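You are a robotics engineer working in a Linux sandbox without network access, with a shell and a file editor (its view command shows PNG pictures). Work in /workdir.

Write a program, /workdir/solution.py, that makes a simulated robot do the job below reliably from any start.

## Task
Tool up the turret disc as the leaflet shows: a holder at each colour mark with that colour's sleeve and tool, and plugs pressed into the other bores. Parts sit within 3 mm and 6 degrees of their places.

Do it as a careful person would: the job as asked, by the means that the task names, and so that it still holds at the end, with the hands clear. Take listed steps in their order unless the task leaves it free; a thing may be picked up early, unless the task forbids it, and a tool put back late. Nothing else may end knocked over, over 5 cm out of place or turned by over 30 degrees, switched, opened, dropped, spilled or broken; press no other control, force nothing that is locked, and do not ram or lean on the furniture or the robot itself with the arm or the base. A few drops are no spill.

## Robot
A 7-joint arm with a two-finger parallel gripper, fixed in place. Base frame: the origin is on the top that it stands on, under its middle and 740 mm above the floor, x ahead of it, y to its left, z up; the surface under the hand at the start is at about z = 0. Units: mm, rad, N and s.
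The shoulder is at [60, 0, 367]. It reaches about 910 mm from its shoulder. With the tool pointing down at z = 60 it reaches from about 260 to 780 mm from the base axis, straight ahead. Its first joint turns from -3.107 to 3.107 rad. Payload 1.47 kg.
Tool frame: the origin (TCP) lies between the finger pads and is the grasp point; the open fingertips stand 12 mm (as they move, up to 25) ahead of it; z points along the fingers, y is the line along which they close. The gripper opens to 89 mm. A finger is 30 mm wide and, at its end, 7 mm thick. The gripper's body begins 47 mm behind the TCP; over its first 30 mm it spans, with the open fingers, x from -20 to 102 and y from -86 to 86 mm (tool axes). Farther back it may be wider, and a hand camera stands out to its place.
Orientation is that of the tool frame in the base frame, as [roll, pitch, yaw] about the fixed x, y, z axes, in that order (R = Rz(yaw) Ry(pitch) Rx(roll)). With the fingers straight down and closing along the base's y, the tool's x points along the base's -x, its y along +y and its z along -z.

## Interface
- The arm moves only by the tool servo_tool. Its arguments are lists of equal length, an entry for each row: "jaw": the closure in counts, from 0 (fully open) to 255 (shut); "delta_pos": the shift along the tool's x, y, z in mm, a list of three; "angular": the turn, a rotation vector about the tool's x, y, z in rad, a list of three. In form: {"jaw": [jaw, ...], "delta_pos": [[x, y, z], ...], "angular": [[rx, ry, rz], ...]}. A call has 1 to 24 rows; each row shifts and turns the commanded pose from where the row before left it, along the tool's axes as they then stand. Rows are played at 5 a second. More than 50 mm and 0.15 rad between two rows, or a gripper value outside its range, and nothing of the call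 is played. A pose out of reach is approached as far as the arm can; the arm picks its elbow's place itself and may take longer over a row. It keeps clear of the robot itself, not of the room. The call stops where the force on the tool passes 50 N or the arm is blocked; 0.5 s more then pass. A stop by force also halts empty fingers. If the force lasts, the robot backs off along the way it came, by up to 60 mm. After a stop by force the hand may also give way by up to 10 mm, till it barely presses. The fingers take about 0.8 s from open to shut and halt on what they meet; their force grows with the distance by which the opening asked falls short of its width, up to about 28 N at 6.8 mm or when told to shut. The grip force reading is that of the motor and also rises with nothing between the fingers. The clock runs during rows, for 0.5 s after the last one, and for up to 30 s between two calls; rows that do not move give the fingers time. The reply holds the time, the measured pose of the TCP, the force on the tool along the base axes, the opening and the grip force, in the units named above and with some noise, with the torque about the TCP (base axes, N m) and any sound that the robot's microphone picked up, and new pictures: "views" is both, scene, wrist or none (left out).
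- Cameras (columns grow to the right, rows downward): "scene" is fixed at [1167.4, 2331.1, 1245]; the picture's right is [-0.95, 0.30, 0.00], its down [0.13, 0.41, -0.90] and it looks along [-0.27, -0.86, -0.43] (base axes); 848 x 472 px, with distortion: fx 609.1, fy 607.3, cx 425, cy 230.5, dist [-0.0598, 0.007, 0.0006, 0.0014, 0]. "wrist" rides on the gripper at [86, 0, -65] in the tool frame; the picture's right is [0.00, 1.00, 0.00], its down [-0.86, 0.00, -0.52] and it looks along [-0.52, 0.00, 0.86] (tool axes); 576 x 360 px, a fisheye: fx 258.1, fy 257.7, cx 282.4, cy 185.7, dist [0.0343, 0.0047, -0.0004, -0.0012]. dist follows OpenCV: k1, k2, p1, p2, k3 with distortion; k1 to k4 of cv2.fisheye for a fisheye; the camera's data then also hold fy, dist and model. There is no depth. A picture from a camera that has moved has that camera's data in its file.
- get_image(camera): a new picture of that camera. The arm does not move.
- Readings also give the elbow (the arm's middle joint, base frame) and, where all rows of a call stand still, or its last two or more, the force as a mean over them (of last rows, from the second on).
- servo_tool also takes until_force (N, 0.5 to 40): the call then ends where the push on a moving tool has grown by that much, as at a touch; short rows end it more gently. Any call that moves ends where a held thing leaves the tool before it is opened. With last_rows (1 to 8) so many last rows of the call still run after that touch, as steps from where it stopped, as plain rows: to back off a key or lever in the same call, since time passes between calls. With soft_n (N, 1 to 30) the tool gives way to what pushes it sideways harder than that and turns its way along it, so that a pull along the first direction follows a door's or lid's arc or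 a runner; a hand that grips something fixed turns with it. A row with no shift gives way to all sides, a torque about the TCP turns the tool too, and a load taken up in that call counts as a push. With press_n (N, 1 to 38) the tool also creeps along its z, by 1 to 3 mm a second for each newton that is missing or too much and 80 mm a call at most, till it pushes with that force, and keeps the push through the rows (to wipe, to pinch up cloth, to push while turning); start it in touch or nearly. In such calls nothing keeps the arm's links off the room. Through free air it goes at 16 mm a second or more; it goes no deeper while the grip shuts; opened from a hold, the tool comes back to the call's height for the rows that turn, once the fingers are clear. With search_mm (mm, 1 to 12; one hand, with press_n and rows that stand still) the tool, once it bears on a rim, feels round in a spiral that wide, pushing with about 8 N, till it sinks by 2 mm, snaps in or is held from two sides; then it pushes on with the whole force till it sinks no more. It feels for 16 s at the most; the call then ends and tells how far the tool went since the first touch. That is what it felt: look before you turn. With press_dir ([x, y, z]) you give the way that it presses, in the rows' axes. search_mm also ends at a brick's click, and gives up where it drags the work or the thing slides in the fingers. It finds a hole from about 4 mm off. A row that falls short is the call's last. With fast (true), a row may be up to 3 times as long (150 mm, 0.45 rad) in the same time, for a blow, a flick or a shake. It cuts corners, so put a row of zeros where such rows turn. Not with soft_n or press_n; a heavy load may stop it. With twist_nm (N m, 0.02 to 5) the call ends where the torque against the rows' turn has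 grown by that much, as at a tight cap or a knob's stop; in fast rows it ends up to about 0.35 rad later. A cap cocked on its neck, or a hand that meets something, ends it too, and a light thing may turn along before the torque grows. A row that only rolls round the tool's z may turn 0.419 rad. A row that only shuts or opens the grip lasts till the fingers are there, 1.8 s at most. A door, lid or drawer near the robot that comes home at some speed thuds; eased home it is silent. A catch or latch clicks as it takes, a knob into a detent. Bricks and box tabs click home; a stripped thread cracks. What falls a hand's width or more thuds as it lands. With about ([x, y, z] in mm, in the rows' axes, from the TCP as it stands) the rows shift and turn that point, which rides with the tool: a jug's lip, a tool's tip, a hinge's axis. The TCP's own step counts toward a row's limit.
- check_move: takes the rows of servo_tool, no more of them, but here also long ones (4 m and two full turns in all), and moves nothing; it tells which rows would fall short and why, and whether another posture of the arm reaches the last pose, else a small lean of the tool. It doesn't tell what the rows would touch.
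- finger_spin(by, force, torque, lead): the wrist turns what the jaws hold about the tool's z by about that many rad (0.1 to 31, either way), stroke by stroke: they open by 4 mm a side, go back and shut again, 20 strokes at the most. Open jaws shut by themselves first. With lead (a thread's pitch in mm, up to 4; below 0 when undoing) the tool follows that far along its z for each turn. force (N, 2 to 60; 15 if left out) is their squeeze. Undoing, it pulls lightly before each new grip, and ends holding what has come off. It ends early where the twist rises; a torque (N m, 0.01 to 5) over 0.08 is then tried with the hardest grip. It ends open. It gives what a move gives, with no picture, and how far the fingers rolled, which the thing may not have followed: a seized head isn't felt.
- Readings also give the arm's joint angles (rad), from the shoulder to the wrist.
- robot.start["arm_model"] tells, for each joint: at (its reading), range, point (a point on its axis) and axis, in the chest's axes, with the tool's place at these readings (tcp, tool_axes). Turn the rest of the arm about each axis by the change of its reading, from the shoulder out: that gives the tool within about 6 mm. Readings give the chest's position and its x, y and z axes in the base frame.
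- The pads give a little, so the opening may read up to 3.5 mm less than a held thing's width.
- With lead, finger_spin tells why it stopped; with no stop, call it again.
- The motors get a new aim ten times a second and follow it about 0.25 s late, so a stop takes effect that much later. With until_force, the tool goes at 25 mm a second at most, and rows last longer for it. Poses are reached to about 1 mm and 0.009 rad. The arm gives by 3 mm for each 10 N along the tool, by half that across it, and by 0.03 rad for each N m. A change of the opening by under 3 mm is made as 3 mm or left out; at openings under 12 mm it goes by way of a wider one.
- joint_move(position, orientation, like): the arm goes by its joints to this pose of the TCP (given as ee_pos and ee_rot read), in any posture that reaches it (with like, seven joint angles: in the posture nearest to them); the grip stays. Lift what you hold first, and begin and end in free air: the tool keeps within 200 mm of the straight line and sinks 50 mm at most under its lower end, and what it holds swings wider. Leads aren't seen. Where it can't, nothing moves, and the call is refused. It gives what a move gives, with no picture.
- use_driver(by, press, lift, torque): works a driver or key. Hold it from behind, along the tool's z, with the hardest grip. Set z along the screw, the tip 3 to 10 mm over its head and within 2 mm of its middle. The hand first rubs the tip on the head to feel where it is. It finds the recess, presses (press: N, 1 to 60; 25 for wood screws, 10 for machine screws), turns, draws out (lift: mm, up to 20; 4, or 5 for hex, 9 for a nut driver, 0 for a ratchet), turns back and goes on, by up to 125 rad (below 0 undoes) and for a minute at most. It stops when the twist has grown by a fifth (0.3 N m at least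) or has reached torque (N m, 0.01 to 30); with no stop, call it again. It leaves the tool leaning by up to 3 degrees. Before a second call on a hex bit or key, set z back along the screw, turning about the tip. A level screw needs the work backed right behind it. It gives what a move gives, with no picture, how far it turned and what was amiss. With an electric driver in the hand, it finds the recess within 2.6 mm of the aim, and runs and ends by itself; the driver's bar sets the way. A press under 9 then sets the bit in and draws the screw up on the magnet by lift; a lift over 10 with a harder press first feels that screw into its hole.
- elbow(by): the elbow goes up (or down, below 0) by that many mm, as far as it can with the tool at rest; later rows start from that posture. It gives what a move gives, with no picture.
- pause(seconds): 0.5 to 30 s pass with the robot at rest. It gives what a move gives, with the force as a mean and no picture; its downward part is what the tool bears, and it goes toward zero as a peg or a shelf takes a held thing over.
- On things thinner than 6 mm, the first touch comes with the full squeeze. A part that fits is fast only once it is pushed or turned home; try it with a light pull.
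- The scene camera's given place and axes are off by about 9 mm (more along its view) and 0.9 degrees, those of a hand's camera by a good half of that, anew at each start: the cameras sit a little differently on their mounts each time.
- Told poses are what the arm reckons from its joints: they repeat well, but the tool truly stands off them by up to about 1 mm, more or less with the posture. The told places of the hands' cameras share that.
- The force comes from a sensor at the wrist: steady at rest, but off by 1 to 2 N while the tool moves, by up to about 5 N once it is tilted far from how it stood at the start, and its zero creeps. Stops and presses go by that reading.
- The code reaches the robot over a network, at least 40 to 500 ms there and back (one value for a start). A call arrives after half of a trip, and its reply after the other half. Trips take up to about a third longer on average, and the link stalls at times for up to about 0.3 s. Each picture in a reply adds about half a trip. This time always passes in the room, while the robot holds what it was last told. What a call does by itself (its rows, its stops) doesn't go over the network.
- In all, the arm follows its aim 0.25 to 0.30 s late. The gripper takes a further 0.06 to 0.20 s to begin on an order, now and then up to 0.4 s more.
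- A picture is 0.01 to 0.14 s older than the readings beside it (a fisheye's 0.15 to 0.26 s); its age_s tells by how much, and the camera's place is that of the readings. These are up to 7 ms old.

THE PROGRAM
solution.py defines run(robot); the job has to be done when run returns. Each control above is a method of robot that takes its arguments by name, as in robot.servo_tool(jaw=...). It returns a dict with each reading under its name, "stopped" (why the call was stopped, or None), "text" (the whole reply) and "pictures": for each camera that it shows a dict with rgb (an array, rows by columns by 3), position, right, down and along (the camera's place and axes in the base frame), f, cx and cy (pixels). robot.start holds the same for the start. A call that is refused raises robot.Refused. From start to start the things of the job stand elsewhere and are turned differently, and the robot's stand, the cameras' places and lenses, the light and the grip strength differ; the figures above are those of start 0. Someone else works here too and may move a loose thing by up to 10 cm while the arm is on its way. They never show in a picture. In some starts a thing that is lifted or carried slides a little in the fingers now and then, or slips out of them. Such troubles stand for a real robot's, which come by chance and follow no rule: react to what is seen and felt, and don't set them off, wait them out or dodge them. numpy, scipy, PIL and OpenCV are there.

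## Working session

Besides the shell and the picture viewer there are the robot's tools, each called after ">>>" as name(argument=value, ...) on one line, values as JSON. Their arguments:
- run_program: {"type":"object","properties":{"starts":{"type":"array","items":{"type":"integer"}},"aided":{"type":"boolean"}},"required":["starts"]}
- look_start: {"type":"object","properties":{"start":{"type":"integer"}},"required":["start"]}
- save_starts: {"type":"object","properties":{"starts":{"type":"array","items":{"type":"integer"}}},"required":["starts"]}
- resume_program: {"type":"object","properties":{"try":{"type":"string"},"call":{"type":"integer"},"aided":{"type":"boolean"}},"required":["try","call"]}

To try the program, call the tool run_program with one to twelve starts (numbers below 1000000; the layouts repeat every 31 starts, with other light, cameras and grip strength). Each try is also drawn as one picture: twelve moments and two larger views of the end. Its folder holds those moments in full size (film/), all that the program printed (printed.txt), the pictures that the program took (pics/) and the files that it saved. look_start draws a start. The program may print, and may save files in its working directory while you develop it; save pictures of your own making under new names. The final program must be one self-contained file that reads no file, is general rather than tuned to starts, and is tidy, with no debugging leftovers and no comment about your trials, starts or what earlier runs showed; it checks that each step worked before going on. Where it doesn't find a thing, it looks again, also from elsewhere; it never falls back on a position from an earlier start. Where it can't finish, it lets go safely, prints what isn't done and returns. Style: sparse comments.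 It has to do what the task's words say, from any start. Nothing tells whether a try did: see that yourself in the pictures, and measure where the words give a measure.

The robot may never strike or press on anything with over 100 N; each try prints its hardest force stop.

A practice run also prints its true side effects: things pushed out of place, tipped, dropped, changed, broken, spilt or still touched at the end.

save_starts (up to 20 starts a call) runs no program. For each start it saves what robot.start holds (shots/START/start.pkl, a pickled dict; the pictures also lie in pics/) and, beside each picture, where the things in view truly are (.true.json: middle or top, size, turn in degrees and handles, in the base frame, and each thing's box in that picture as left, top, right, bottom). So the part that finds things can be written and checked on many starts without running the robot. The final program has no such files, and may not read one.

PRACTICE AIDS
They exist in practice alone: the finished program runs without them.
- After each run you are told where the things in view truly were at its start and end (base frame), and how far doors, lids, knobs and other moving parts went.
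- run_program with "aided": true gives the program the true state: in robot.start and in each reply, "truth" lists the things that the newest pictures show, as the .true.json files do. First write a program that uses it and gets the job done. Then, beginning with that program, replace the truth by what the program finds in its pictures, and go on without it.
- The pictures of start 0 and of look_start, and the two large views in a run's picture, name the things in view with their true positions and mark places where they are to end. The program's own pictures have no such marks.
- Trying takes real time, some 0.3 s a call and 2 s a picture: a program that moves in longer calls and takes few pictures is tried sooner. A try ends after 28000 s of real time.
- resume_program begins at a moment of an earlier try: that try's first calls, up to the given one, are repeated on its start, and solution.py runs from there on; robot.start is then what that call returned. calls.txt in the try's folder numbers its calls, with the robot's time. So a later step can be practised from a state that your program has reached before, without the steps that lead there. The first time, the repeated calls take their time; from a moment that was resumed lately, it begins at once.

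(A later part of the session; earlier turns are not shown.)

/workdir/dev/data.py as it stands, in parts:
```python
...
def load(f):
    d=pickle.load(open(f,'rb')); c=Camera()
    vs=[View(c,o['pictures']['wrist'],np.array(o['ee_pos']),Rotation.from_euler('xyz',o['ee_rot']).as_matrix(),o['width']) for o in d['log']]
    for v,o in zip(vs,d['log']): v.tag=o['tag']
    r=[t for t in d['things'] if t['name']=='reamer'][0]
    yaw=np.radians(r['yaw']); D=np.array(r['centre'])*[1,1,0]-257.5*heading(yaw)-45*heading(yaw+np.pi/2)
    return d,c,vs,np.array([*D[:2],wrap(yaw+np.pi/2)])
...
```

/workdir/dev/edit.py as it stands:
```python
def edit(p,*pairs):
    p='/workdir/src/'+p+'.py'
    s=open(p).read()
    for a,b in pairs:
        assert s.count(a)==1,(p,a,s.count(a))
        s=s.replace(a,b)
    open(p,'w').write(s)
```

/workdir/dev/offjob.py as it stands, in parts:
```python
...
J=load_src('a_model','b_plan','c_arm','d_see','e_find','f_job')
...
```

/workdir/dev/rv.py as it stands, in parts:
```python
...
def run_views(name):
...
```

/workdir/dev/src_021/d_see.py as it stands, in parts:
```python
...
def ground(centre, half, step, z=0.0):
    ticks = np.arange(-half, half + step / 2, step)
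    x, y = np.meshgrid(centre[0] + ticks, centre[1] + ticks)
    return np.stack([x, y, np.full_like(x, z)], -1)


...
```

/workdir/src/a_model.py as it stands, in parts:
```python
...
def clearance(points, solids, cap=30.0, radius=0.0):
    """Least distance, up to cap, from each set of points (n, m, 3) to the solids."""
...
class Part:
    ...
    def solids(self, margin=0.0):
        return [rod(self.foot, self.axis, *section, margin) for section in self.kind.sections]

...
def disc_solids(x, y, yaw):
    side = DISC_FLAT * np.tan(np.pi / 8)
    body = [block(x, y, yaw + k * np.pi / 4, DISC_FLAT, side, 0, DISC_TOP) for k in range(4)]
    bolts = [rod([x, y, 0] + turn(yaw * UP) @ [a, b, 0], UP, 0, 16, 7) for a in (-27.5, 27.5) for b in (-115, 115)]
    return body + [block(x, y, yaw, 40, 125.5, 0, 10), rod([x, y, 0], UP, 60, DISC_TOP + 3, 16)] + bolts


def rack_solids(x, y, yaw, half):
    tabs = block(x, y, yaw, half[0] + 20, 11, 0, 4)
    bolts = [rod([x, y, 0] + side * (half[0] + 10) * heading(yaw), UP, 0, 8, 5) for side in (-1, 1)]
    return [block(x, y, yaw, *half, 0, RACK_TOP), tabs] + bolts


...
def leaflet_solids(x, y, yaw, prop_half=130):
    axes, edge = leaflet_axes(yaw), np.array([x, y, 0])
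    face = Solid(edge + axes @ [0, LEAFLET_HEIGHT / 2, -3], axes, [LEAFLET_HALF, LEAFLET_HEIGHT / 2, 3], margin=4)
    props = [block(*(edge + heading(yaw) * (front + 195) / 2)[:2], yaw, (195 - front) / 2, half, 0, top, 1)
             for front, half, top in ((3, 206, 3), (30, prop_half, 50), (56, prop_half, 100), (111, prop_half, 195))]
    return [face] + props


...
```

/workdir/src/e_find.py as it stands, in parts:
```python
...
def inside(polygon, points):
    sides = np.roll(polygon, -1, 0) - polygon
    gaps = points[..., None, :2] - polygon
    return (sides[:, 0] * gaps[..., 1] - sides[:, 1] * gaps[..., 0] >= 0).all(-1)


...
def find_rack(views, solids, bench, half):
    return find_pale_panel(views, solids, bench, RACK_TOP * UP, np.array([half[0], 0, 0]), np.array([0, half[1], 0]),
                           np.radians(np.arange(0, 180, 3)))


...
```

```bash
cd /workdir; sed -n 1,85p src/e_find.py; sed -n 1,220p src/f_job.py
```

```text
# ---------------------------------------------------------------- the bench and what is fixed on it

def find_bench(views, disc):
    """The outline of the wooden top, as a convex polygon."""
    grid = ground(disc.pose, 900, 8)
    wood = (mean_likeness(views, 'wood', grid)[0] > 0.3).astype(np.uint8)
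    _, labels, sizes, _ = cv2.connectedComponentsWithStats(cv2.morphologyEx(wood, cv2.MORPH_OPEN, np.ones((3, 3))))
    top = np.isin(labels, np.flatnonzero(sizes[:, cv2.CC_STAT_AREA] > 400)) & (labels > 0)
    if not top.any():
        raise Trouble('the bench is not to be seen')
    return cv2.convexHull(grid[top][:, :2].astype(np.float32))[:, 0]


def inside(polygon, points):
    sides = np.roll(polygon, -1, 0) - polygon
    gaps = points[..., None, :2] - polygon
    return (sides[:, 0] * gaps[..., 1] - sides[:, 1] * gaps[..., 0] >= 0).all(-1)


def rectangle(centre, along, across, spacing):
    """Points on a rectangle with the given half sides, and its tangents there."""
    points, tangents = [], []
    for a, b in ((along, across), (across, -along), (-along, -across), (-across, along)):
        shares = np.linspace(-0.9, 0.9, int(2 * np.linalg.norm(a) / spacing) + 1)[:, None]
        points.append(centre + b + shares * a)
        tangents.append(np.tile(unit(a), (len(shares), 1)))
    return np.concatenate(points), np.concatenate(tangents)


def find_pale_panel(views, solids, bench, centre, along, across, yaws, step=6):
    """The pose (x, y, yaw) of a pale rectangle, whose middle and half sides are given in its own frame."""
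    grid = ground(bench.mean(0), 750, step)
    on_top, layers = inside(bench, grid), {}

    def layer(z):
        z = int(round(z / 4) * 4)
        if z not in layers:
            layers[z] = np.zeros(on_top.shape, np.float32)
            layers[z][on_top] = mean_likeness(views, 'pale', grid[on_top] + z * UP, solids)[0]
        return layers[z]

    def border(margin):
        return rectangle(centre, along + margin * unit(along), across + margin * unit(across), np.linalg.norm(across) / 2)[0]

    best = (-np.inf, None)
    for yaw in yaws:
        inner, outer = (np.mean([shifted(layer(p[2]), p / step) for p in border(margin) @ turn(yaw * UP).T], 0)
                        for margin in (-7, 9))
        score = inner - outer
        at = np.unravel_index(score.argmax(), score.shape)
        if score[at] > best[0]:
            best = (score[at], np.array([*grid[at][:2], yaw]))
    points, tangents = rectangle(centre, along, across, 10)

    def outline(view, x):
        seen = view.sees(on_bench(x, points), solids)
        return points[seen], tangents[seen]

    pose, fit = fit_edges(views, outline, on_bench, best[1], np.array([6, 6, 0.04]), (4, 3, 2, 2))
    return pose, min(best[0], fit)


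def find_leaflet(views, solids, bench, disc):
    across, slope, _ = leaflet_axes(0).T
    back = np.arctan2(*(disc.pose[:2] - [60, 0])[::-1])
    return find_pale_panel(views, solids, bench, slope * LEAFLET_HEIGHT / 2, across * LEAFLET_HALF,
                           slope * LEAFLET_HEIGHT / 2, back + np.radians(np.arange(-180, 180, 3)))


def find_rack(views, solids, bench, half):
    return find_pale_panel(views, solids, bench, RACK_TOP * UP, np.array([half[0], 0, 0]), np.array([0, half[1], 0]),
                           np.radians(np.arange(0, 180, 3)))


def back_wall(bench, disc, leaflet):
    """A solid beyond the edge of the bench that lies behind the leaflet."""
    yaw = disc.pose[2] + np.round(wrap(leaflet[2] - disc.pose[2]) / (np.pi / 2)) * np.pi / 2
    depth = (bench @ heading(yaw)[:2]).max()
    return block(*(heading(yaw) * (depth + 290))[:2], yaw, 300, 2000, 0, 700)


# ---------------------------------------------------------------- loose parts



# ---------------------------------------------------------------- the job

ENTRY_GAP = 8.0
PATIENCE = 10


@dataclass
class Move:
    part: Part
    held: Part
    pick: Reach
    target: Part
    put: Reach
    cost: float


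def lift_for(part, solids):
    """How far a part has to rise to be free of what it stands in or on."""
    lifts = np.arange(6.0, 60.0, 4.0)
    free = clearance(part.points() + lifts[:, None, None] * UP, solids) > min(4, part.kind.radius)
    return lifts[free.argmax()]


class Job:
    def __init__(self, robot):
        self.arm, self.camera = Arm(robot), Camera()
        self.planner = Planner(self.arm.kin)
        self.pivot = self.arm.kin.points[0] * [1, 1, 0]
        self.eye = (robot.start['pictures']['wrist']['position'] - self.arm.position) @ self.arm.rotation
        self.fixtures = [Solid(robot.start['pictures']['scene']['position'], np.eye(3), [70, 70, 70])]
        self.unknown = [block(0, 0, 0, 2000, 2000, 0, 270)]
        self.disc = self.bench = self.tool_rack = self.held = None
        self.body, self.blinds, self.steps, self.attempts, self.loose, self.seated = [], [], [], [], [], {}
        self.tries, self.presses, self.setbacks = Counter(), Counter(), 0

    # ------------------------------------------------------------ what is where

    def solids(self, *without):
        return self.fixtures + self.unknown + solids_of(self.loose + list(self.seated.values()), *without)

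    def screens(self, *without):
        """What may hide things from the camera."""
        held = [] if self.held is None else self.held.moved(self.arm.position, self.arm.rotation).solids()
        return [solid for solid in self.solids(*without) if solid not in self.unknown] + self.blinds + STAND + COLUMN + held

    def undone(self):
        return [step for step in self.steps if step not in self.seated]

    def seat(self, step):
        kind, bore = step
        return Part(kind, self.disc.spot(bore, z=kind.seat_z))

    def socket(self, step):
        """The seated parts that take the part of a step."""
        return [part for (kind, bore), part in self.seated.items() if bore == step[1] and kind != step[0]]

    def is_ready(self, step):
        """Whether all that goes under the part of a step is in place."""
        return all(earlier in self.seated for earlier in self.steps[:self.steps.index(step)] if earlier[1] == step[1])

    def attempts_at(self, part):
        return sum(np.linalg.norm(part.head - spot) < 15 for spot in self.attempts)

    def merit(self, part):
        """The score of a found part, lowered for each attempt that was made at its place."""
        return part.score - 0.1 * self.attempts_at(part)

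    # ------------------------------------------------------------ looking

    def look(self):
        arm = self.arm
        arm.stand(2, 'wrist')
        return View(self.camera, arm.reply['pictures']['wrist'], arm.position, arm.rotation, arm.width)

    def views_from(self, stations):
        """A view from each station that can be reached. A station is a list of poses, the best first."""
        views, solids = [], self.solids()
        for poses in filter(None, stations):
            positions, rotations = (np.array(column) for column in zip(*poses))
            joints, cost = self.planner.postures(positions, rotations, solids)
            clear = self.planner.hand_room(positions, rotations, 89, solids) > 22
            cost += np.where(clear, np.linspace(0, 2, len(poses)), np.inf)
            if cost.min() < np.inf:
                try:
                    self.travel(joints[cost.argmin()])
                except NoWay:
                    continue
                if self.arm.jaw:
                    self.arm.open_to(89)
                views.append(self.look())
        return views

    def ring(self, bearings, radius, height, lean):
        return [[(self.pivot + height * UP + radius * heading(b), hand_down(b, np.radians(lean)))] for b in bearings]

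    def around(self, spot, distances, *without):
        """Stations on five sides of a spot from which nothing hides it."""
        screens, stations = self.screens(*without), []
        for side in self.bearing(spot) + np.radians([180, 108, 36, -36, -108]):
            eyes = [spot + far * unit(UP + slant * heading(side)) for far in distances for slant in (0.45, 0.2, 0.8)]
            hands = [hand_down(side + yaw, lean) for yaw, lean in ((0, 0), (np.pi, 0.8), (1.57, 0.45), (-1.57, 0.45))]
            stations.append([(eye - R @ self.eye, R) for eye in eyes if in_sight(spot, eye, screens) for R in hands])
        return stations

    def bearing(self, spot):
        return np.arctan2(spot[1] - self.pivot[1], spot[0] - self.pivot[0])

    def far_views(self):
        ahead = self.bearing(self.disc.pose)
        inner = self.ring(ahead + np.radians([-90, -45, 0, 45, 90]), 370, 420, 15)
        return self.views_from(inner + self.ring(ahead + np.radians([70, 42, 14, -14, -42, -70]), 480, 390, 35))

    def disc_views(self):
        yaws = self.bearing(self.disc.pose) + np.radians([-135, -45, 45, 135])
        return self.views_from([[(np.array([*self.disc.pose[:2], z]) - 15 * heading(yaw), hand_down(yaw))
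                                 for z in (190, 220, 250, 290, 330)] for yaw in yaws])

    def search_views(self):
        """Views of the whole bench from near by."""
        spots = ground(self.disc.pose + 30 * self.setbacks, 850, 190, 30).reshape(-1, 3)
        spots = sorted(spots[self.well_on_bench(spots, 10)], key=self.bearing)
        return self.views_from([sum(self.around(spot, (290, 380)), []) for spot in spots])

    def explore(self):
        """Finds the disc, the fixtures and the parts."""
        arm = self.arm
        arm.slide(np.array([*arm.position[:2], max(arm.position[2], 400)]))
        views = [self.look()]
        for bearing in np.radians([-15, -60, 30, -105, 75, -150]):
            self.camera.balance(views)
            if find_disc(views[-1])[0] > 0.5:
                break
            views += self.views_from(self.ring([bearing], 370, 420, 15))
        self.disc = calibrate(self.camera, sightings_in(views))
        views += self.far_views()
        self.camera.balance(views)
        sightings = sightings_in(views)
        self.disc = calibrate(self.camera, sightings)
        self.bench = find_bench(views, self.disc)
        leaflet, score = find_leaflet(views, disc_solids(*self.disc.pose) + STAND + COLUMN, self.bench, self.disc)
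        if score > 0.3:
            self.fixtures += leaflet_solids(*leaflet) + [back_wall(self.bench, self.disc, leaflet)]
            self.blinds = leaflet_solids(*leaflet, 206)[2:]
            self.unknown = [block(0, 0, 0, 2000, 2000, 0, 135)]
        close = self.disc_views()
        views += close
        self.disc = calibrate(self.camera, sightings + sightings_in(close))
        self.body = disc_solids(*self.disc.pose)
        self.fixtures += self.body
        for half in (TOOL_RACK, HOLDER_RACK):
            pose, score = find_rack(views, self.screens(), self.bench, half)
            if score < 0.35:
                views += self.search_views()
                pose, score = find_rack(views, self.screens(), self.bench, half)
            if score < 0.25:
                raise Trouble('a rack is not to be seen')
            self.fixtures += rack_solids(*pose, half)
            self.tool_rack = pose if half == TOOL_RACK else self.tool_rack
        marks = self.disc.marks
        self.steps = ([(PLUG, k) for k in range(8) if k not in marks.values()] + [(HOLDER, k) for k in marks.values()]
                      + [(kind, marks[kind.colour]) for kind in SLEEVES + TOOLS])
        self.take_stock(views)
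        self.unknown = []

    def find_loose(self, views):
        """Finds the parts that are still to be fitted, first those that stand where they stood."""
        wanted = [kind for kind, _ in self.undone()]
        standing = [refit(part, nearest_views(part.head, views, self.screens(part)), self.screens(part)) for part in self.loose
                    if part.upright and part.kind.group != 'tool' and part.foot[2] < RACK_TOP + 1]
        self.loose = [part for part in standing if part.score > part.kind.sure - 0.1]
        self.loose += find_racked_tools([k for k in TOOLS if k in wanted], self.tool_rack, views, self.screens())
        for step in self.undone():
            seat, screens = self.seat(step), self.screens()
            if self.is_ready(step) and sum(part.kind == seat.kind for part in self.loose) < wanted.count(seat.kind):
                part = find_lodged(seat, nearest_views(seat.head, views, screens), screens)
                if part and part.score > part.kind.sure - 0.2:
                    self.loose.append(part)
        for kind in (HOLDER, PLUG) + SLEEVES + TOOLS:
            missing = wanted.count(kind) - sum(part.kind == kind for part in self.loose)
            if missing > 0:
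                self.loose += find_parts(kind, missing, views, self.screens(), self.bench, self.merit)

    def take_stock(self, views):
        """Finds the loose parts, with close looks at doubtful ones and a search for missing ones."""
        looked = []
        for search in (False, True):
            views += self.search_views() if search else []
            self.find_loose(views)
            for _ in range(2):
                doubtful = [part for part in self.loose if part.score < part.kind.sure - 0.12 or not part.upright]
                doubtful = [part for part in doubtful if all(np.linalg.norm(part.head - spot) > 40 for spot in looked)]
                for part in doubtful:
                    looked.append(part.head)
                    views += self.views_from(self.around(part.head, (220, 270, 330), part))
                if doubtful:
                    self.find_loose(views)
            self.loose = [part for part in self.loose if (part.score if search else self.merit(part))
                          > (0.3 if part.upright else 0.45 if search else 0.6)]
            if len(self.loose) >= len(self.undone()):
                return

    def survey(self):
        views = self.far_views() + self.disc_views()
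        self.review(views)
        self.take_stock(views)

    def review(self, views):
        """Strikes off seated parts that the views don't show in their places."""
        for step, part in list(self.seated.items()):
            screens = self.screens(part)
            near = nearest_views(part.head + 0.3 * part.kind.radius * UP, views, screens)
            seen = refit(part, near, screens)
            there = seen.score > 0.25 and np.linalg.norm(seen.foot - part.foot) < 4 and stands_out(seen, near, screens)
            if len(near) > 1 and not there:
                del self.seated[step]

    # ------------------------------------------------------------ planning
```

```bash
cd /workdir; cat dev/rv.py dev/offjob.py; ls runs | tr '\n' ' '; grep -n "RACK" src/*.py
```

```text
from data import *
def run_views(name):
    d=pickle.load(open(glob.glob(f'/workdir/runs/{name}/views.pkl')[0],'rb')); c=Camera(); c.mount,c.gain=d['mount'],d['gain']
    vs=[]
    for k,o in enumerate(d['views']):
        v=View(c,o['pic'],o['position'],o['rotation'],o['width']); v.o=o; v.number=k; vs.append(v)
        v.held=o['held'] and Part(K[o['held'][0]],*o['held'][1:])
        v.loose=[Part(K[n],f,a) for n,f,a in o['loose']]
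        if d['disc']: v.seated={(K[n],b):Part(K[n],Disc(*d['disc']).spot(b,z=K[n].seat_z)) for n,b in o['seated']}
    d['fix']=[Solid(*f) for f in d['fixtures']]
    if d['disc']:
        k=[i for i,f in enumerate(d['fix']) if abs(f.half[0]-DISC_FLAT)<1e-6]
        if k: d['fix'][k[0]:k[0]+(10 if any(f.half[0]==16 for f in d['fix']) else 9)]=disc_solids(*d['disc'][0])
    for f in d['fix']:  # old rack height
        if f.half[2]==13 and f.half[0] in (80,110): f.half[2]=f.centre[2]=12
    k=[i for i,f in enumerate(d['fix']) if abs(f.half[0]-LEAFLET_HALF)<1e-6]
    if k:
        face=d['fix'][k[0]]; e=face.centre-face.axes@[0,LEAFLET_HEIGHT/2,-3]; a=face.axes[:,0]
        d['leaflet']=(e[0],e[1],np.arctan2(a[1],a[0])+np.pi/2); n=next(i for i,f in enumerate(d['fix']) if f.half[1]==2000)
        d['fix'][k[0]:n]=leaflet_solids(*d['leaflet'])
    return d,vs
def overlay(v,parts=None,z=2,crop=None):
    if parts is None: parts=v.loose+list(getattr(v,'seated',{}).values())+([v.held.moved(v.position,v.rotation)] if v.held else [])
    pts=np.concatenate([part_outline(p,v.eye)[0] for p in parts]) if parts else np.zeros((0,3))
    im=draw(v,pts[v.sees(pts)] if len(pts) else pts,z=z)
    if crop: im=im[crop[1]*z:crop[3]*z,crop[0]*z:crop[2]*z].copy()
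    cv2.putText(im,str(v.number),(5,20),0,.7,(255,255,0),2); return im
if __name__=='__main__':
    d,vs=run_views(sys.argv[1]); a=sys.argv[2:]
    if a[0]=='c': cam.save(cam.grid([overlay(vs[int(k)],z=2,crop=(150,70,420,360)) for k in a[1:]],3))
    else: cam.save(cam.grid([overlay(vs[int(k)],z=1) for k in a],3))
# a Job without a robot, from a logged view
from rv import *
import types
J=load_src('a_model','b_plan','c_arm','d_see','e_find','f_job')
def job_at(name,k=None,where=None):
    d,vs=run_views(name); v=vs[k] if k is not None else [v for v in vs if where(v)][-1]
    st=dict(d['start']); st['pictures']={'wrist':vs[0].lens,'scene':{'position':[1167,2331,1245]}}
    job=J.Job(types.SimpleNamespace(start=st)); KK={q.name:q for q in (J.PLUG,J.HOLDER)+J.SLEEVES+J.TOOLS}
    job.fixtures=[J.Solid(f.centre,f.axes,f.half,f.round,f.margin) for f in d['fix']]; job.unknown=[]; job.blinds=J.leaflet_solids(*d['leaflet'],206)[2:]
    job.disc=J.Disc(*d['disc']); job.bench=d['bench']; job.tool_rack=d['rack']
    job.body=[f for f in job.fixtures if abs(f.half[0]-DISC_FLAT)<1e-6]; marks=job.disc.marks
    job.steps=([(J.PLUG,k) for k in range(8) if k not in marks.values()]+[(J.HOLDER,k) for k in marks.values()]+[(kind,marks[kind.colour]) for kind in J.SLEEVES+J.TOOLS])
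    job.loose=[J.Part(KK[p.kind.name],p.foot,p.axis) for p in v.loose]
    job.seated={(KK[n],b):job.seat((KK[n],b)) for n,b in v.o['seated']}
    return job,d,vs
002_start1 004_start7 005_start11 006_start25 007_start11 008_start11 009_start24 010_start2 010_start23 010_start7 011_start13 011_start17 011_start21 011_start23 011_start31 011_start34 011_start36 011_start40 011_start47 011_start51 012_start11 013_start13 013_start18 013_start23 014_start15 014_start3 014_start33 014_start48 014_start5 014_start52 014_start54 014_start82 015_start113 015_start46 015_start56 015_start62 015_start64 015_start78 015_start79 015_start83 015_start85 016_start113 017_start113 018_start109 018_start114 018_start32 018_start35 018_start37 018_start38 018_start39 018_start77 018_start93 019_start133 019_start134 019_start136 019_start137 019_start138 019_start142 019_start143 019_start146 019_start148 020_start158 020_start166 020_start171 020_start178 020_start181 020_start182 020_start183 020_start184 020_start185 021_start186 021_start189 021_start194 021_start197 021_start201 021_start202 021_start205 021_start210 022_start197 023_start219 023_start220 023_start222 023_start228 023_start234 023_start237 023_start240 023_start242 023_start243 023_start244 023_start246 023_start247 src/a_model.py:173:RACK_TOP, RACK_FLOOR = 24.0, 6.0
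src/a_model.py:174:HOLDER_RACK, TOOL_RACK = (80.0, 75.0), (110.0, 70.0)
src/a_model.py:231:    return [block(x, y, yaw, *half, 0, RACK_TOP), tabs] + bolts
src/e_find.py:73:    return find_pale_panel(views, solids, bench, RACK_TOP * UP, np.array([half[0], 0, 0]), np.array([0, half[1], 0]),
src/e_find.py:196:    levels = [z for z in (0, 4, 10, RACK_TOP, DISC_TOP)
src/e_find.py:198:    levels += [RACK_FLOOR] * (RACK_TOP in levels) + [part.kind.seat_z] * (DISC_TOP in levels)
src/e_find.py:207:    for level in (0, RACK_TOP, DISC_TOP):
src/e_find.py:307:        guesses = [Part(kind, on_bench([*rack[:2], yaw], np.array([*TOOL_HOLES[kind.name], RACK_FLOOR]))) for kind in kinds]
src/f_job.py:152:        for half in (TOOL_RACK, HOLDER_RACK):
src/f_job.py:160:            self.tool_rack = pose if half == TOOL_RACK else self.tool_rack
src/f_job.py:171:                    if part.upright and part.kind.group != 'tool' and part.foot[2] < RACK_TOP + 1]
```

```bash
cd /workdir/dev; cat > t1.py <<'E'
from rv import *
d=pickle.load(open('/workdir/runs/023_start219/views.pkl','rb'))
print(d.keys()); o=d['views'][0]; print(o.keys())
for k,o in enumerate(d['views'][:24]): print(k,o['position'].round(),len(o['loose']),o.get('time'))
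t=d['views'][5].get('truth'); print(t)
E
python t1.py | cut -c1-2500; cat hook*.py | head -60; sed -n 165,240p ../src/a_model.py
```

```text
dict_keys(['views', 'mount', 'gain', 'disc', 'bench', 'rack', 'fixtures', 'start'])
dict_keys(['n', 'pic', 'position', 'rotation', 'width', 'truth', 'held', 'seated', 'loose'])
0 [369. 131. 400.] 0 None
1 [ -68. -347.  420.] 0 None
2 [ 215. -336.  420.] 0 None
3 [ 407. -128.  420.] 0 None
4 [396. 155. 420.] 0 None
5 [188. 347. 420.] 0 None
6 [370. 367. 390.] 0 None
7 [505. 178. 390.] 0 None
8 [537. -52. 389.] 0 None
9 [ 457. -270.  390.] 0 None
10 [ 283. -425.  390.] 0 None
11 [  58. -480.  390.] 0 None
12 [ 515. -163.  190.] 0 None
13 [ 495. -156.  190.] 0 None
14 [ 487. -176.  190.] 0 None
15 [ 507. -183.  190.] 0 None
16 [580. -10.  92.] 15 None
17 [581.  -9.  39.] 15 None
18 [ 449. -222.  165.] 14 None
19 [ 449. -222.  113.] 14 None
20 [ 448. -221.  142.] 14 None
21 [639.  -1.  91.] 14 None
22 [640.  -1.  39.] 14 None
23 [ 448. -117.  166.] 13 None
[{'name': 'tool holder', 'centre': [800.0, -181.0, 42.0], 'size': [44.0, 44.0, 72.0], 'yaw': 180.0, 'tilt': 0, 'foot_top_z': [6.0, 78.0]}, {'name': 'spot drill', 'centre': [297.0, -213.0, 51.0], 'size': [10.0, 10.0, 89.0], 'yaw': 180.0, 'tilt': 0, 'foot_top_z': [6.0, 95.0]}, {'name': 'tool holder', 'centre': [720.0, -181.0, 42.0], 'size': [44.0, 44.0, 72.0], 'yaw': 180.0, 'tilt': 0, 'foot_top_z': [6.0, 78.0]}, {'name': 'green sleeve', 'centre': [215.0, -143.0, 25.0], 'size': [28.0, 28.0, 38.0], 'yaw': 180.0, 'tilt': 0, 'foot_top_z': [6.0, 44.0]}, {'name': 'reamer', 'centre': [242.0, -213.0, 66.0], 'size': [12.0, 12.0, 120.0], 'yaw': 180.0, 'tilt': 0, 'foot_top_z': [6.0, 126.0]}, {'name': 'tool holder', 'centre': [775.0, -396.0, 36.0], 'size': [44.0, 44.0, 72.0], 'yaw': -70.0, 'tilt':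 0, 'foot_top_z': [0.0, 72.0]}, {'name': 'blue sleeve', 'centre': [160.0, -143.0, 25.0], 'size': [28.0, 28.0, 38.0], 'yaw': 180.0, 'tilt': 0, 'foot_top_z': [6.0, 44.0]}, {'name': 'twist drill', 'centre': [187.0, -213.0, 69.0], 'size': [16.0, 16.0, 125.0], 'yaw': 180.0, 'tilt': 0, 'foot_top_z': [6.0, 131.0]}, {'name': 'tool holder', 'centre': [670.0, -273.0, 36.0], 'size': [44.0, 44.0, 72.0], 'yaw': -179.0, 'tilt': 0, 'foot_top_z': [0.0, 72.0]}, {'name': 'core drill', 'centre': [132.0, -213.0, 61.0], 'size': [20.0, 20.0, 110.0], 'yaw': 180.0, 'tilt': 0, 'foot_top_z': [6.0, 116.0]}, {'name': 'blanking plug', 'centre': [858.0, -89.0, 12.0], 'size': [28.0, 28.0, 24.0], 'yaw': 1.0, 'tilt': 0, 'foot_top_z': [0.0, 24.0]}, {'name': 'blanking plug', 'centre': [689.0, -119.0, 12.0], 'size': [28.0, 28.0, 24.0], 'yaw': -80.0, 'tilt': 0, 'foot_top_z': [0.0, 24.0]}, {'name': 'blanking plug', 'centre': [638.0, 0.0, 12.0], 'size': [28.0, 28.0, 24.0], 'yaw': 163.0, 'tilt': 0, 'foot_top_z': [0.0, 24.0]}, {'name': 'blanking plug', 'centre': [579.0, -8.0, 12.0], 'size': [28.0, 28.0, 24.0], 'yaw': -158.0, 'tilt': 0, 'foot_top_z': [0.0, 24.0]}]


# DEV HOOKS
import pickle, time, traceback, functools
_log = open('log.txt', 'w'); _J = []; _views = []; _n = [0]; _t0 = time.time()
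np.set_printoptions(suppress=True, linewidth=250, precision=1)
def _say(*a):
    t = _J[0].arm.reply['time'] if _J else 0
    print('%4d %6.1f' % (_n[0], t), *a, file=_log, flush=True)
def _p(p):
    return 'None' if p is None else '%s f%s a%s s%.2f' % (p.kind.name, p.foot, np.array2string(p.axis, precision=3), p.score)
def _err(p):
    m = p.at(p.kind.length / 2)
    for v in _views[::-1][:12]:
        ts = [x for x in v['truth'] or [] if x['name'] == p.kind.name and np.linalg.norm(m - x['centre']) < 45]
        if ts: return ' err %s tilt %.0f/%s' % (m - ts[0]['centre'], np.degrees(angle_between(p.axis, UP)), ts[0]['tilt'])
    return ' NO TRUTH'
def _wrap(owner, name, after=None, before=None):
    f = getattr(owner, name) if not isinstance(owner, dict) else owner[name]
    def g(*a, **k):
        if before: before(*a, **k)
        t = time.time()
        try: r = f(*a, **k)
        except Trouble as e:
            _say('  !!', name, e); raise
        if after: after(r, time.time() - t, *a, **k)
        return r
    if isinstance(owner, dict): owner[name] = g
    else: setattr(owner, name, g)
_note = Arm.note
def _noted(self, reply):
    _note(self, reply)
    if _J: _n[0] += 1
    heard = [l for l in reply.get('text', '').split('\n') if l.startswith('heard') and 'snap' not in l or 'short' in l]
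    if self.stopped or heard: _say('    stop:', (self.stopped or '')[:110], heard, self.position, 'F', self.force, 'w', self.width)
Arm.note = _noted
_wrap(Job, '__init__', lambda r, dt, s, *a: _J.append(s))
def _looked(v, dt, s):
    _views.append(dict(n=_n[0], pic=v.lens, position=v.position, rotation=v.rotation, width=v.width, truth=s.arm.reply.get('truth'),
                       held=s.held and (s.held.kind.name, s.held.foot, s.held.axis), seated=[(k.name, b) for k, b in s.seated],
                       loose=[(p.kind.name, p.foot, p.axis) for p in s.loose]))
    v.number = len(_views) - 1
_wrap(Job, 'look', _looked)
_wrap(Job, 'explore', lambda r, dt, s: _say('explored %.0fs' % dt, s.disc.pose, s.camera.mount[:3], np.degrees(s.camera.mount[3:])))
_wrap(Job, 'find_loose', lambda r, dt, s, v: _say('loose %.0fs' % dt, '%d/%d' % (len(s.loose), len(s.undone())), 'views', len(v), 'v%d' % (len(_views) - 1), *['\n        ' + _p(p) + _err(p) for p in s.loose if not p.upright or p.score < 0.62]))
_wrap(Job, 'fit', lambda r, dt, s, step, m: _say('fit done %.0fs' % dt), lambda s, step, m: _say('== STEP', step[0].name, step[1]))
def _r(r): return 'yaw %.0f tz %s w %.0f lift %.0f c %.1f q %s out %s away %s' % (np.degrees(np.arctan2(r.rotation[1, 0], r.rotation[0, 0])), r.rotation[:, 2], r.width, r.lift, r.cost, r.joints, r.out, r.away)
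_wrap(Job, 'pick', before=lambda s, m: _say('pick', 'SHANK' * (m.held.kind.grip != m.part.kind.grip), _p(m.part), '\n        held', _p(m.held), 'short %.1f cost %.1f' % (shortfall(m.held), m.cost), '\n        pick', _r(m.pick), '\n        put ', _r(m.put)))
_wrap(Job, 'plan_move', lambda r, dt, *a: dt > 5 and _say('  plan %.0fs' % dt, r and r.cost))
_wrap(globals(), 'refit', lambda r, dt, p, vs, so: len(vs) == 1 and _say('  refit v%d' % vs[0].number, p.kind.name, r.head - p.head, 'ang %.1f' % np.degrees(angle_between(r.axis, p.axis)), '%.2f' % r.score))
_wrap(globals(), 'held_in_view', lambda r, dt, v, h, sl: _say('  held v%d' % v.number, 'dfoot', r.foot - h.foot, 'dhead', r.head - h.head, 'ang %.1f' % np.degrees(np.cross(h.axis, r.axis)[1]), '%.2f' % r.score, 'w', v.width, '%.0fs' % dt))
_wrap(globals(), 'drift_in_view', lambda r, dt, v, *a: _say('  drift v%d' % v.number, r))
_wrap(Job, 'insert', lambda r, dt, s, step, v: _say('  inserted foot', s.held.moved(s.arm.position, s.arm.rotation).foot - s.seat(step).foot, 'F', s.arm.force))
_wrap(Job, 'press_home', lambda r, dt, *a: _say('  pressed, proud %.1f' % r))
_wrap(Job, 'look_for_lodged', lambda r, dt, s, seat: _say('  seen proud', r and round(r.foot[2] - seat.foot[2], 1), 'v%d' % (len(_views) - 1), r and round(r.score, 2)))
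_wrap(Job, 'push', before=lambda s, p, sh, r: _say('PUSH', _p(p), sh, r.position, _r(r)))
_wrap(Arm, 'jump', lambda r, dt, s, q: r or _say('    refused', q))
_wrap(Job, 'search_views', lambda r, dt, s: _say('  SEARCH', len(r)))
_wrap(Job, 'peek_at', before=lambda *a: _say('  peek'))
_wrap(Job, 'review', lambda r, dt, s, v: _say('review', len(s.seated)))

PLUG = Kind('blanking plug', 'plug', 'yellow', ((0, 12, 10), (12, 24, 14)), (0, 24), (12, 24), 0, 66, 54, 0.9)
HOLDER = Kind('tool holder', 'holder', 'black', ((0, 36, 10), (36, 72, 22)), (36, 72), (38, 70), 11, 66, 30, 0.72)
SLEEVES = (sleeve_kind('blue', 8.7), sleeve_kind('green', 6.7), sleeve_kind('red', 5.7))
TOOLS = (tool_kind('core drill', 'white', 110, 10, 102), tool_kind('twist drill', 'blue', 125, 8, 112),
         tool_kind('reamer', 'green', 120, 6, 112), tool_kind('spot drill', 'red', 89, 5, 112))

DISC_TOP, DISC_FLAT, BORE_CIRCLE, MARK_CIRCLE = 66.0, 103.5, 74.0, 42.7
RACK_TOP, RACK_FLOOR = 24.0, 6.0
HOLDER_RACK, TOOL_RACK = (80.0, 75.0), (110.0, 70.0)
TOOL_HOLES = {'core drill': (82.5, 35), 'twist drill': (27.5, 35), 'reamer': (-27.5, 35), 'spot drill': (-82.5, 35)}
LEAFLET_HALF, LEAFLET_HEIGHT, LEAFLET_SLOPE = 211.5, 305.0, np.radians(60.3)


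@dataclass(eq=False)
class Part:
    kind: Kind
    foot: np.ndarray
    axis: np.ndarray = field(default_factory=UP.copy)
    score: float = 0.0

    def at(self, s):
        return self.foot + s * self.axis

    @property
    def head(self):
        return self.at(self.kind.middle)

    @property
    def top(self):
        return self.at(self.kind.painted[1]) if self.upright else self.head + 0.7 * self.kind.radius * UP

    @property
    def upright(self):
        return self.axis[2] > 0.96

    def moved(self, shift, rotation):
        return Part(self.kind, rotation @ self.foot + shift, rotation @ self.axis, self.score)

    def solids(self, margin=0.0):
        return [rod(self.foot, self.axis, *section, margin) for section in self.kind.sections]

    def points(self):
        ring = heading(np.arange(12) * np.pi / 6) @ frame_about(self.axis).T
        return np.concatenate([self.at(s) + r * ring for s0, s1, r in self.kind.sections
                               for s in np.linspace(s0, s1, int((s1 - s0) / 9) + 2)])


def solids_of(parts, *without):
    return [solid for part in parts if part not in without for solid in part.solids(0.5)]


def in_tool(part, position, rotation):
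    return part.moved(-position @ rotation, rotation.T)


def disc_solids(x, y, yaw):
    side = DISC_FLAT * np.tan(np.pi / 8)
    body = [block(x, y, yaw + k * np.pi / 4, DISC_FLAT, side, 0, DISC_TOP) for k in range(4)]
    bolts = [rod([x, y, 0] + turn(yaw * UP) @ [a, b, 0], UP, 0, 16, 7) for a in (-27.5, 27.5) for b in (-115, 115)]
    return body + [block(x, y, yaw, 40, 125.5, 0, 10), rod([x, y, 0], UP, 60, DISC_TOP + 3, 16)] + bolts


def rack_solids(x, y, yaw, half):
    tabs = block(x, y, yaw, half[0] + 20, 11, 0, 4)
    bolts = [rod([x, y, 0] + side * (half[0] + 10) * heading(yaw), UP, 0, 8, 5) for side in (-1, 1)]
    return [block(x, y, yaw, *half, 0, RACK_TOP), tabs] + bolts


def leaflet_axes(yaw):
    """Across the face, up its slope, and out of it; yaw points from the lower edge to the back."""
    slope = heading(yaw) * np.cos(LEAFLET_SLOPE) + UP * np.sin(LEAFLET_SLOPE)
    across = heading(yaw - np.pi / 2)
    return np.column_stack([across, slope, np.cross(across, slope)])
```

```bash
cd /workdir/dev; cat > rk.py <<'E'
# racks from the first views of logged runs
from offjob import *
import os,time
names=[n for n in sorted(os.listdir('/workdir/runs')) if n[:3]>='013' and os.path.exists(f'/workdir/runs/{n}/views.pkl')]
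if len(sys.argv)==3 and sys.argv[1].isdigit(): names=names[int(sys.argv[1])::int(sys.argv[2])]
elif len(sys.argv)>1: names=sys.argv[1:]
for name in names:
    try: d,vs=run_views(name)
    except Exception as e: print(name,'ERR',e); continue
    if 'leaflet' not in d: print(name,'no leaflet'); continue
    n=next((k for k,v in enumerate(vs) if v.o['loose']),len(vs))
    last=max(k for k,v in enumerate(vs[:n]) if k<20 and np.linalg.norm(v.position[:2]-d['disc'][0][:2])<16)
    vs=vs[:last+1]
    so=J.disc_solids(*d['disc'][0])+J.leaflet_solids(*d['leaflet'])+J.leaflet_solids(*d['leaflet'],206)[2:]+J.STAND+J.COLUMN
    t=time.time()
    a,sa=J.find_rack(vs,so,d['bench'],J.TOOL_RACK)
    b,sb=J.find_rack(vs,so+J.rack_solids(*a,J.TOOL_RACK),d['bench'],J.HOLDER_RACK)
    old=[f for f in d['fix'] if f.half[0]==80 and f.half[1]==75]
    hs={tuple(x['centre']) for v in vs for x in v.o['truth'] or [] if x['name']=='tool holder' and x['foot_top_z'][0]==6}
    print(name,int(name.split('start')[1])%31,len(vs),'tool',a[:2].round(),'%.0f %.2f'%(np.degrees(a[2]),sa),'holder',b[:2].round(),'%.0f %.2f'%(np.degrees(b[2]),sb),'gap %.0f'%np.linalg.norm(a[:2]-b[:2]),
      'holders',[round(np.linalg.norm(np.array(h[:2])-b[:2])) for h in hs],'%.0fs'%(time.time()-t),flush=True)
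E
export OMP_NUM_THREADS=1; (timeout 560 python rk.py 0 2 > rk0.txt 2>&1 & timeout 560 python rk.py 1 2 > rk1.txt 2>&1; wait); sort -k2 -n rk0.txt rk1.txt | cut -c1-140
```

```text
015_start62 0 14 tool [ 243. -151.] 45 0.83 holder [ 268. -133.] 45 0.59 gap 30 holders [555, 560] 3s
018_start93 0 16 tool [ 244. -151.] 45 0.81 holder [ 268. -133.] 45 0.57 gap 31 holders [555, 560] 3s
021_start186 0 15 tool [ 243. -150.] 45 0.83 holder [ 260. -125.] 45 0.59 gap 31 holders [555, 561] 3s
018_start32 1 17 tool [ -35. -278.] -0 0.79 holder [ 509. -318.] 0 0.74 gap 546 holders [54, 55, 55] 3s
014_start33 2 16 tool [ 215. -179.] 0 0.83 holder [ 245. -174.] 0 0.58 gap 31 holders [555, 475] 3s
015_start64 2 14 tool [ 217. -178.] 0 0.80 holder [ 247. -173.] -0 0.53 gap 31 holders [553, 473] 3s
023_start219 2 16 tool [ 216. -179.] 0 0.83 holder [ 246. -174.] 0 0.59 gap 31 holders [554, 474] 3s
014_start3 3 16 tool [  66. -227.] 0 0.83 holder [ 611. -268.] -0 0.84 gap 546 holders [56, 55] 4s
020_start158 3 16 tool [  65. -228.] 0 0.82 holder [ 609. -267.] 0 0.83 gap 546 holders [55, 54] 4s
021_start189 3 16 tool [  67. -228.] 0 0.83 holder [ 611. -268.] 0 0.82 gap 546 holders [56, 55] 3s
023_start220 3 16 tool [  65. -228.] 0 0.83 holder [ 608. -268.] 0 0.76 gap 545 holders [54, 54] 3s
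018_start35 4 16 tool [244. -79.] 45 0.83 holder [262. -55.] 45 0.57 gap 31 holders [481, 474, 560] 3s
014_start5 5 16 tool [ 115. -229.] 0 0.82 holder [ 146. -233.] -0 0.58 gap 30 holders [554, 480] 3s
023_start222 5 16 tool [ 114. -229.] 0 0.82 holder [ 144. -233.] -0 0.56 gap 30 holders [556, 482] 3s
018_start37 6 16 tool [  65. -228.] 0 0.85 holder [ 610. -267.] 0 0.84 gap 546 holders [56, 54] 3s
018_start38 7 14 tool [279. -35.] 90 0.84 holder [319. 510.] 90 0.72 gap 546 holders [54, 56, 56] 3s
018_start39 8 16 tool [ -34. -278.] -0 0.89 holder [ 510. -319.] -0 0.84 gap 546 holders [55, 55] 3s
021_start194 8 17 tool [ -35. -279.] -0 0.87 holder [ 510. -318.] 180 0.82 gap 546 holders [55, 55] 4s
019_start133 9 16 tool [ 116. -228.] -0 0.80 holder [ 659. -269.] -0 0.74 gap 545 holders [55, 57, 53] 3s
019_start134 10 16 tool [  65. -229.] 0 0.82 holder [  95. -224.] 0 0.63 gap 30 holders [482, 555, 475, 561] 3s
020_start166 11 16 tool [ 242. -150.] 45 0.80 holder [656. 207.] 45 0.73 gap 546 holders [55, 55] 3s
021_start197 11 16 tool [ 243. -149.] 45 0.79 holder [655. 208.] 45 0.72 gap 545 holders [56, 56] 3s
023_start228 11 16 tool [ 244. -151.] 45 0.81 holder [657. 206.] 45 0.72 gap 546 holders [55, 55] 3s
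019_start136 12 16 tool [  64. -228.] -0 0.78 holder [ 609. -268.] 0 0.74 gap 546 holders [54, 54, 56] 3s
019_start137 13 16 tool [ 115. -277.] 0 0.78 holder [ 659. -318.] -0 0.67 gap 545 holders [56, 54, 55] 3s
019_start138 14 16 tool [ -35. -279.] 0 0.83 holder [ 510. -318.] 0 0.76 gap 546 holders [55, 55] 3s
014_start15 15 15 tool [ -36. -279.] -0 0.83 holder [ 508. -319.] -0 0.75 gap 546 holders [54, 56, 54] 4s
015_start46 15 17 tool [ -34. -279.] 0 0.85 holder [ 511. -318.] 0 0.76 gap 546 holders [55, 54, 55] 3s
018_start77 15 17 tool [ -36. -278.] -0 0.83 holder [ 509. -319.] -0 0.76 gap 546 holders [55, 56, 54] 3s
021_start201 15 16 tool [ -35. -278.] 0 0.85 holder [ 509. -317.] 0 0.77 gap 546 holders [54, 55, 54] 3s
015_start78 16 15 tool [ -34. -278.] 0 0.82 holder [ 512. -317.] 0 0.80 gap 547 holders [55, 57] 3s
018_start109 16 16 tool [ -35. -278.] -0 0.85 holder [ 510. -319.] -0 0.83 gap 546 holders [56, 55] 3s
020_start171 16 17 tool [ -34. -277.] -0 0.84 holder [ 510. -318.] -0 0.83 gap 546 holders [55, 55] 4s
021_start202 16 16 tool [ -35. -278.] 0 0.85 holder [ 510. -318.] 0 0.83 gap 546 holders [54, 55] 3s
014_start48 17 16 tool [ 173. -151.] 45 0.77 holder [585. 206.] 45 0.75 gap 546 holders [56, 54] 3s
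015_start79 17 14 tool [ 172. -152.] 45 0.77 holder [586. 204.] 45 0.75 gap 546 holders [58, 55] 3s
023_start234 17 16 tool [ 171. -151.] 45 0.78 holder [584. 207.] 45 0.77 gap 546 holders [55, 53] 3s
019_start142 18 16 tool [  66. -279.] 0 0.83 holder [ 610. -318.] 0 0.71 gap 546 holders [55, 55, 55] 3s
019_start143 19 16 tool [ -35. -279.] 0 0.86 holder [ 510. -319.] 0 0.78 gap 546 holders [55, 56, 54] 3s
021_start205 19 16 tool [ -34. -278.] 0 0.85 holder [ 510. -317.] 0 0.77 gap 546 holders [54, 54, 56] 3s
014_start82 20 16 tool [ 173. -150.] 45 0.78 holder [586. 206.] 45 0.72 gap 545 holders [54] 3s
015_start113 20 16 tool [ 172. -150.] 45 0.78 holder [585. 207.] 45 0.79 gap 546 holders [55] 3s
023_start237 20 16 tool [ 173. -150.] 45 0.78 holder [587. 206.] 45 0.80 gap 546 holders [54] 3s
014_start52 21 12 tool [277. -35.] 90 0.80 holder [318. 510.] 90 0.72 gap 546 holders [55, 55] 3s
015_start83 21 17 tool [277. -36.] 90 0.85 holder [317. 509.] 90 0.73 gap 546 holders [54, 56] 3s
018_start114 21 14 tool [276. -35.] 90 0.84 holder [317. 509.] 90 0.76 gap 546 holders [54, 55] 3s
019_start146 22 16 tool [243. -80.] 45 0.85 holder [261. -55.] 45 0.62 gap 31 holders [561, 475, 555] 3s
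014_start54 23 16 tool [-114. -208.] 135 0.80 holder [ -96. -233.] 135 0.56 gap 31 holders [559, 473, 554] 3s
015_start85 23 18 tool [-115. -207.] 135 0.80 holder [ -91. -225.] 135 0.54 gap 31 holders [561, 475, 555] 3s
020_start178 23 15 tool [-116. -207.] 135 0.84 holder [ 239. -620.] 135 0.73 gap 545 holders [56, 54, 58] 3s
023_start240 23 16 tool [-115. -206.] 135 0.82 holder [ -90. -224.] 135 0.55 gap 31 holders [562, 475, 556] 3s
019_start148 24 16 tool [ 116. -229.] 0 0.83 holder [ 146. -224.] 0 0.58 gap 31 holders [554, 481, 560, 474] 3s
021_start210 24 16 tool [ 115. -229.] 0 0.81 holder [ 145. -224.] 0 0.58 gap 31 holders [555, 482, 561, 475] 3s
015_start56 25 16 tool [ 173. -151.] 45 0.77 holder [586. 206.] 45 0.72 gap 546 holders [56, 55, 54] 3s
023_start242 25 16 tool [ 173. -151.] 45 0.74 holder [585. 207.] 45 0.68 gap 546 holders [55, 54, 55] 3s
020_start181 26 16 tool [  65. -278.] 0 0.82 holder [ 610. -318.] 0 0.70 gap 546 holders [55, 54, 56] 3s
023_start243 26 16 tool [  66. -278.] 0 0.81 holder [ 611. -318.] 0 0.69 gap 546 holders [54, 55, 55] 3s
020_start182 27 16 tool [ 115. -279.] 0 0.81 holder [ 660. -320.] 0 0.79 gap 546 holders [56, 54] 3s
023_start244 27 14 tool [ 117. -277.] 0 0.82 holder [ 660. -318.] -0 0.79 gap 545 holders [54, 55] 3s
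020_start183 28 14 tool [278. -35.] 90 0.84 holder [318. 509.] 90 0.84 gap 546 holders [54, 54] 3s
020_start184 29 17 tool [ -36. -278.] -0 0.84 holder [ 508. -318.] -0 0.76 gap 546 holders [53, 56, 54] 3s
023_start246 29 16 tool [ -34. -277.] -0 0.83 holder [ 511. -318.] 0 0.75 gap 546 holders [55, 54, 56] 3s
020_start185 30 16 tool [ -35. -279.] -0 0.80 holder [ 510. -320.] 0 0.75 gap 547 holders [54, 55, 54] 3s
023_start247 30 17 tool [ -35. -277.] 0 0.83 holder [ 509. -317.] 0 0.75 gap 546 holders [57, 53, 55] 3s
```

```bash
cd /workdir/dev; cp -r ../src src_023; grep -n "def mean_likeness" -A16 ../src/d_see.py; grep -n "def clearance" -A14 ../src/a_model.py; grep -n "def fit_edges" -A32 ../src/d_see.py
```

```text
113:def mean_likeness(views, name, points, solids=(), doubt=0.5):
114-    """The mean likeness at points over the views that see them, held back where those are few."""
115-    total, count = np.zeros(points.shape[:-1]), np.zeros(points.shape[:-1])
116-    for view in views:
117-        seen = view.sees(points, solids)
118-        total[seen] += view.read(name, view.project(points[seen]))
119-        count += seen
120-    return total / (count + doubt), count
121-
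122-
123-def circle(centre, axis, radius, n=28):
124-    spokes = heading(np.arange(n) * 2 * np.pi / n) @ frame_about(axis).T
125-    return centre + radius * spokes, np.cross(axis, spokes)
126-
127-
128-def fit_edges(views, outline, put, guess, spread, spans):
129-    """Fits parameters so that outlines fall on edges in the views, and tells how well they do.
107:def clearance(points, solids, cap=30.0, radius=0.0):
108-    """Least distance, up to cap, from each set of points (n, m, 3) to the solids."""
109-    flat = points.reshape(-1, 3)
110-    columns = np.ascontiguousarray(flat.T)
111-    low, high = columns.min(1), columns.max(1)
112-    radius = np.broadcast_to(radius, points.shape[:2]).ravel()
113-    reach = cap + radius.max()
114-    best = np.full(len(flat), cap, float)
115-    for solid in solids:
116-        lo, hi = solid.centre - solid.extent - reach, solid.centre + solid.extent + reach
117-        if (hi < low).any() or (lo > high).any():
118-            continue
119-        near = np.flatnonzero((columns[2] < hi[2]) & (columns[0] > lo[0]) & (columns[0] < hi[0])
120-                              & (columns[1] > lo[1]) & (columns[1] < hi[1]))
121-        best[near] = np.minimum(best[near], solid.distance(flat[near]) - radius[near])
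128:def fit_edges(views, outline, put, guess, spread, spans):
129-    """Fits parameters so that outlines fall on edges in the views, and tells how well they do.
130-
131-    outline(view, x) gives points and tangents in a model's frame, put(x, points) places those in the base frame.
132-    """
133-    x, spread = np.array(guess, float), np.maximum(spread, 1e-5)
134-    for span in spans:
135-        found = []
136-        for view in views:
137-            points, tangents = outline(view, x)
138-            if len(points):
139-                placed_points = put(x, points)
140-                found.append((view, points, *view.edges(placed_points, put(x, points + tangents) - placed_points, span)))
141-        if not found:
142-            return x, 0.0
143-
144-        def misfit(x):
145-            return np.concatenate([((view.project(put(x, points)) - uv) * across).sum(1)
146-                                   for view, points, uv, across, _ in found])
147-
148-        weight, error = np.concatenate([entry[-1] for entry in found]), misfit(x)
149-        J = np.column_stack([(misfit(x + 0.01 * d) - error) / 0.01 if d.max() > 1e-5 else 0 * error for d in np.diag(spread)])
150-        move, prior = np.zeros(len(x)), (x - guess) / spread
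151-        for scale in (span, 0.5 * span, 0.3 * span, 0.25 * span):
152-            w = weight / (1 + ((error + J @ move) / scale) ** 2) ** 2
153-            move = -np.linalg.solve(J.T @ (w[:, None] * J) + np.eye(len(x)), J.T @ (w * error) + prior)
154-        x += move * spread
155-    return x, float(np.sum(weight * np.exp(-0.5 * (misfit(x) / 0.8) ** 2)) / (len(weight) + 5))
156-
157-
158-# ---------------------------------------------------------------- the disc
159-
160-@dataclass
```

```bash
cd /workdir/dev; cat > e1.py <<'E'
from edit import edit
edit('e_find',
('''def find_pale_panel(views, solids, bench, centre, along, across, yaws, step=6):
    """The pose (x, y, yaw) of a pale rectangle, whose middle and half sides are given in its own frame."""
    grid = ground(bench.mean(0), 750, step)
    on_top, layers = inside(bench, grid), {}
''','''def find_pale_panel(views, solids, bench, centre, along, across, yaws, room, step=6):
    """The pose (x, y, yaw) of a pale rectangle, whose middle and half sides are given in its own frame.

    The origin of that frame lies on the bench, at least room away from the solids.
    """
    grid = ground(bench.mean(0), 750, step)
    on_top, layers = inside(bench, grid), {}
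    free = clearance(grid.reshape(-1, 1, 3), solids, room + 1.0).reshape(on_top.shape) > room
'''),
("        score = inner - outer\n","        score = np.where(free, inner - outer, -1)\n"),
("back + np.radians(np.arange(-180, 180, 3)))","back + np.radians(np.arange(-180, 180, 3)), 0)"),
("                           np.radians(np.arange(0, 180, 3)))","                           np.radians(np.arange(0, 180, 3)), min(half) - 10)"))
E
python e1.py; export OMP_NUM_THREADS=1; (timeout 560 python rk.py 0 2 > rk0.txt 2>&1 & timeout 560 python rk.py 1 2 > rk1.txt 2>&1; wait); sort -k2 -n rk0.txt rk1.txt | awk '{print}' | cut -c1-140 | awk '$2==0||$2==2||$2==4||$2==5||$2==10||$2==22||$2==23||$2==24 || $0 !~ /gap 54/'
```

```text
015_start62 0 14 tool [ 243. -151.] 45 0.83 holder [657. 206.] 45 0.65 gap 546 holders [56, 54] 3s
018_start93 0 16 tool [ 244. -151.] 45 0.81 holder [657. 205.] 45 0.62 gap 546 holders [57, 54] 3s
021_start186 0 15 tool [ 243. -150.] 45 0.83 holder [655. 207.] 45 0.65 gap 545 holders [56, 56] 3s
014_start33 2 16 tool [ 215. -179.] 0 0.83 holder [ 760. -219.] 0 0.64 gap 546 holders [55, 55] 3s
015_start64 2 14 tool [ 217. -178.] 0 0.80 holder [ 760. -218.] 0 0.65 gap 545 holders [54, 55] 3s
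023_start219 2 16 tool [ 216. -179.] 0 0.83 holder [ 761. -219.] 0 0.65 gap 546 holders [55, 56] 3s
018_start35 4 16 tool [244. -79.] 45 0.83 holder [656. 278.] 45 0.68 gap 546 holders [55, 55, 55] 3s
014_start5 5 16 tool [ 115. -229.] 0 0.82 holder [ 660. -269.] 0 0.67 gap 546 holders [55, 55] 3s
023_start222 5 16 tool [ 114. -229.] 0 0.82 holder [ 658. -269.] -0 0.69 gap 546 holders [56, 53] 3s
019_start134 10 16 tool [  65. -229.] 0 0.82 holder [ 610. -268.] 0 0.69 gap 546 holders [55, 55, 54, 55] 3s
019_start146 22 16 tool [243. -80.] 45 0.85 holder [656. 277.] 45 0.66 gap 546 holders [55, 55, 55] 3s
014_start54 23 16 tool [-114. -208.] 135 0.80 holder [ 244. -621.] 135 0.70 gap 547 holders [55, 55, 53] 3s
015_start85 23 18 tool [-115. -207.] 135 0.80 holder [ 242. -620.] 135 0.72 gap 546 holders [56, 54, 55] 3s
020_start178 23 15 tool [-116. -207.] 135 0.84 holder [ 239. -620.] 135 0.73 gap 545 holders [56, 54, 58] 3s
023_start240 23 16 tool [-115. -206.] 135 0.82 holder [ 242. -619.] 135 0.69 gap 546 holders [57, 53, 55] 3s
019_start148 24 16 tool [ 116. -229.] 0 0.83 holder [ 660. -268.] 0 0.64 gap 545 holders [54, 55, 55, 55] 3s
021_start210 24 16 tool [ 115. -229.] 0 0.81 holder [ 659. -268.] 0 0.63 gap 546 holders [55, 54, 56, 54] 3s
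```

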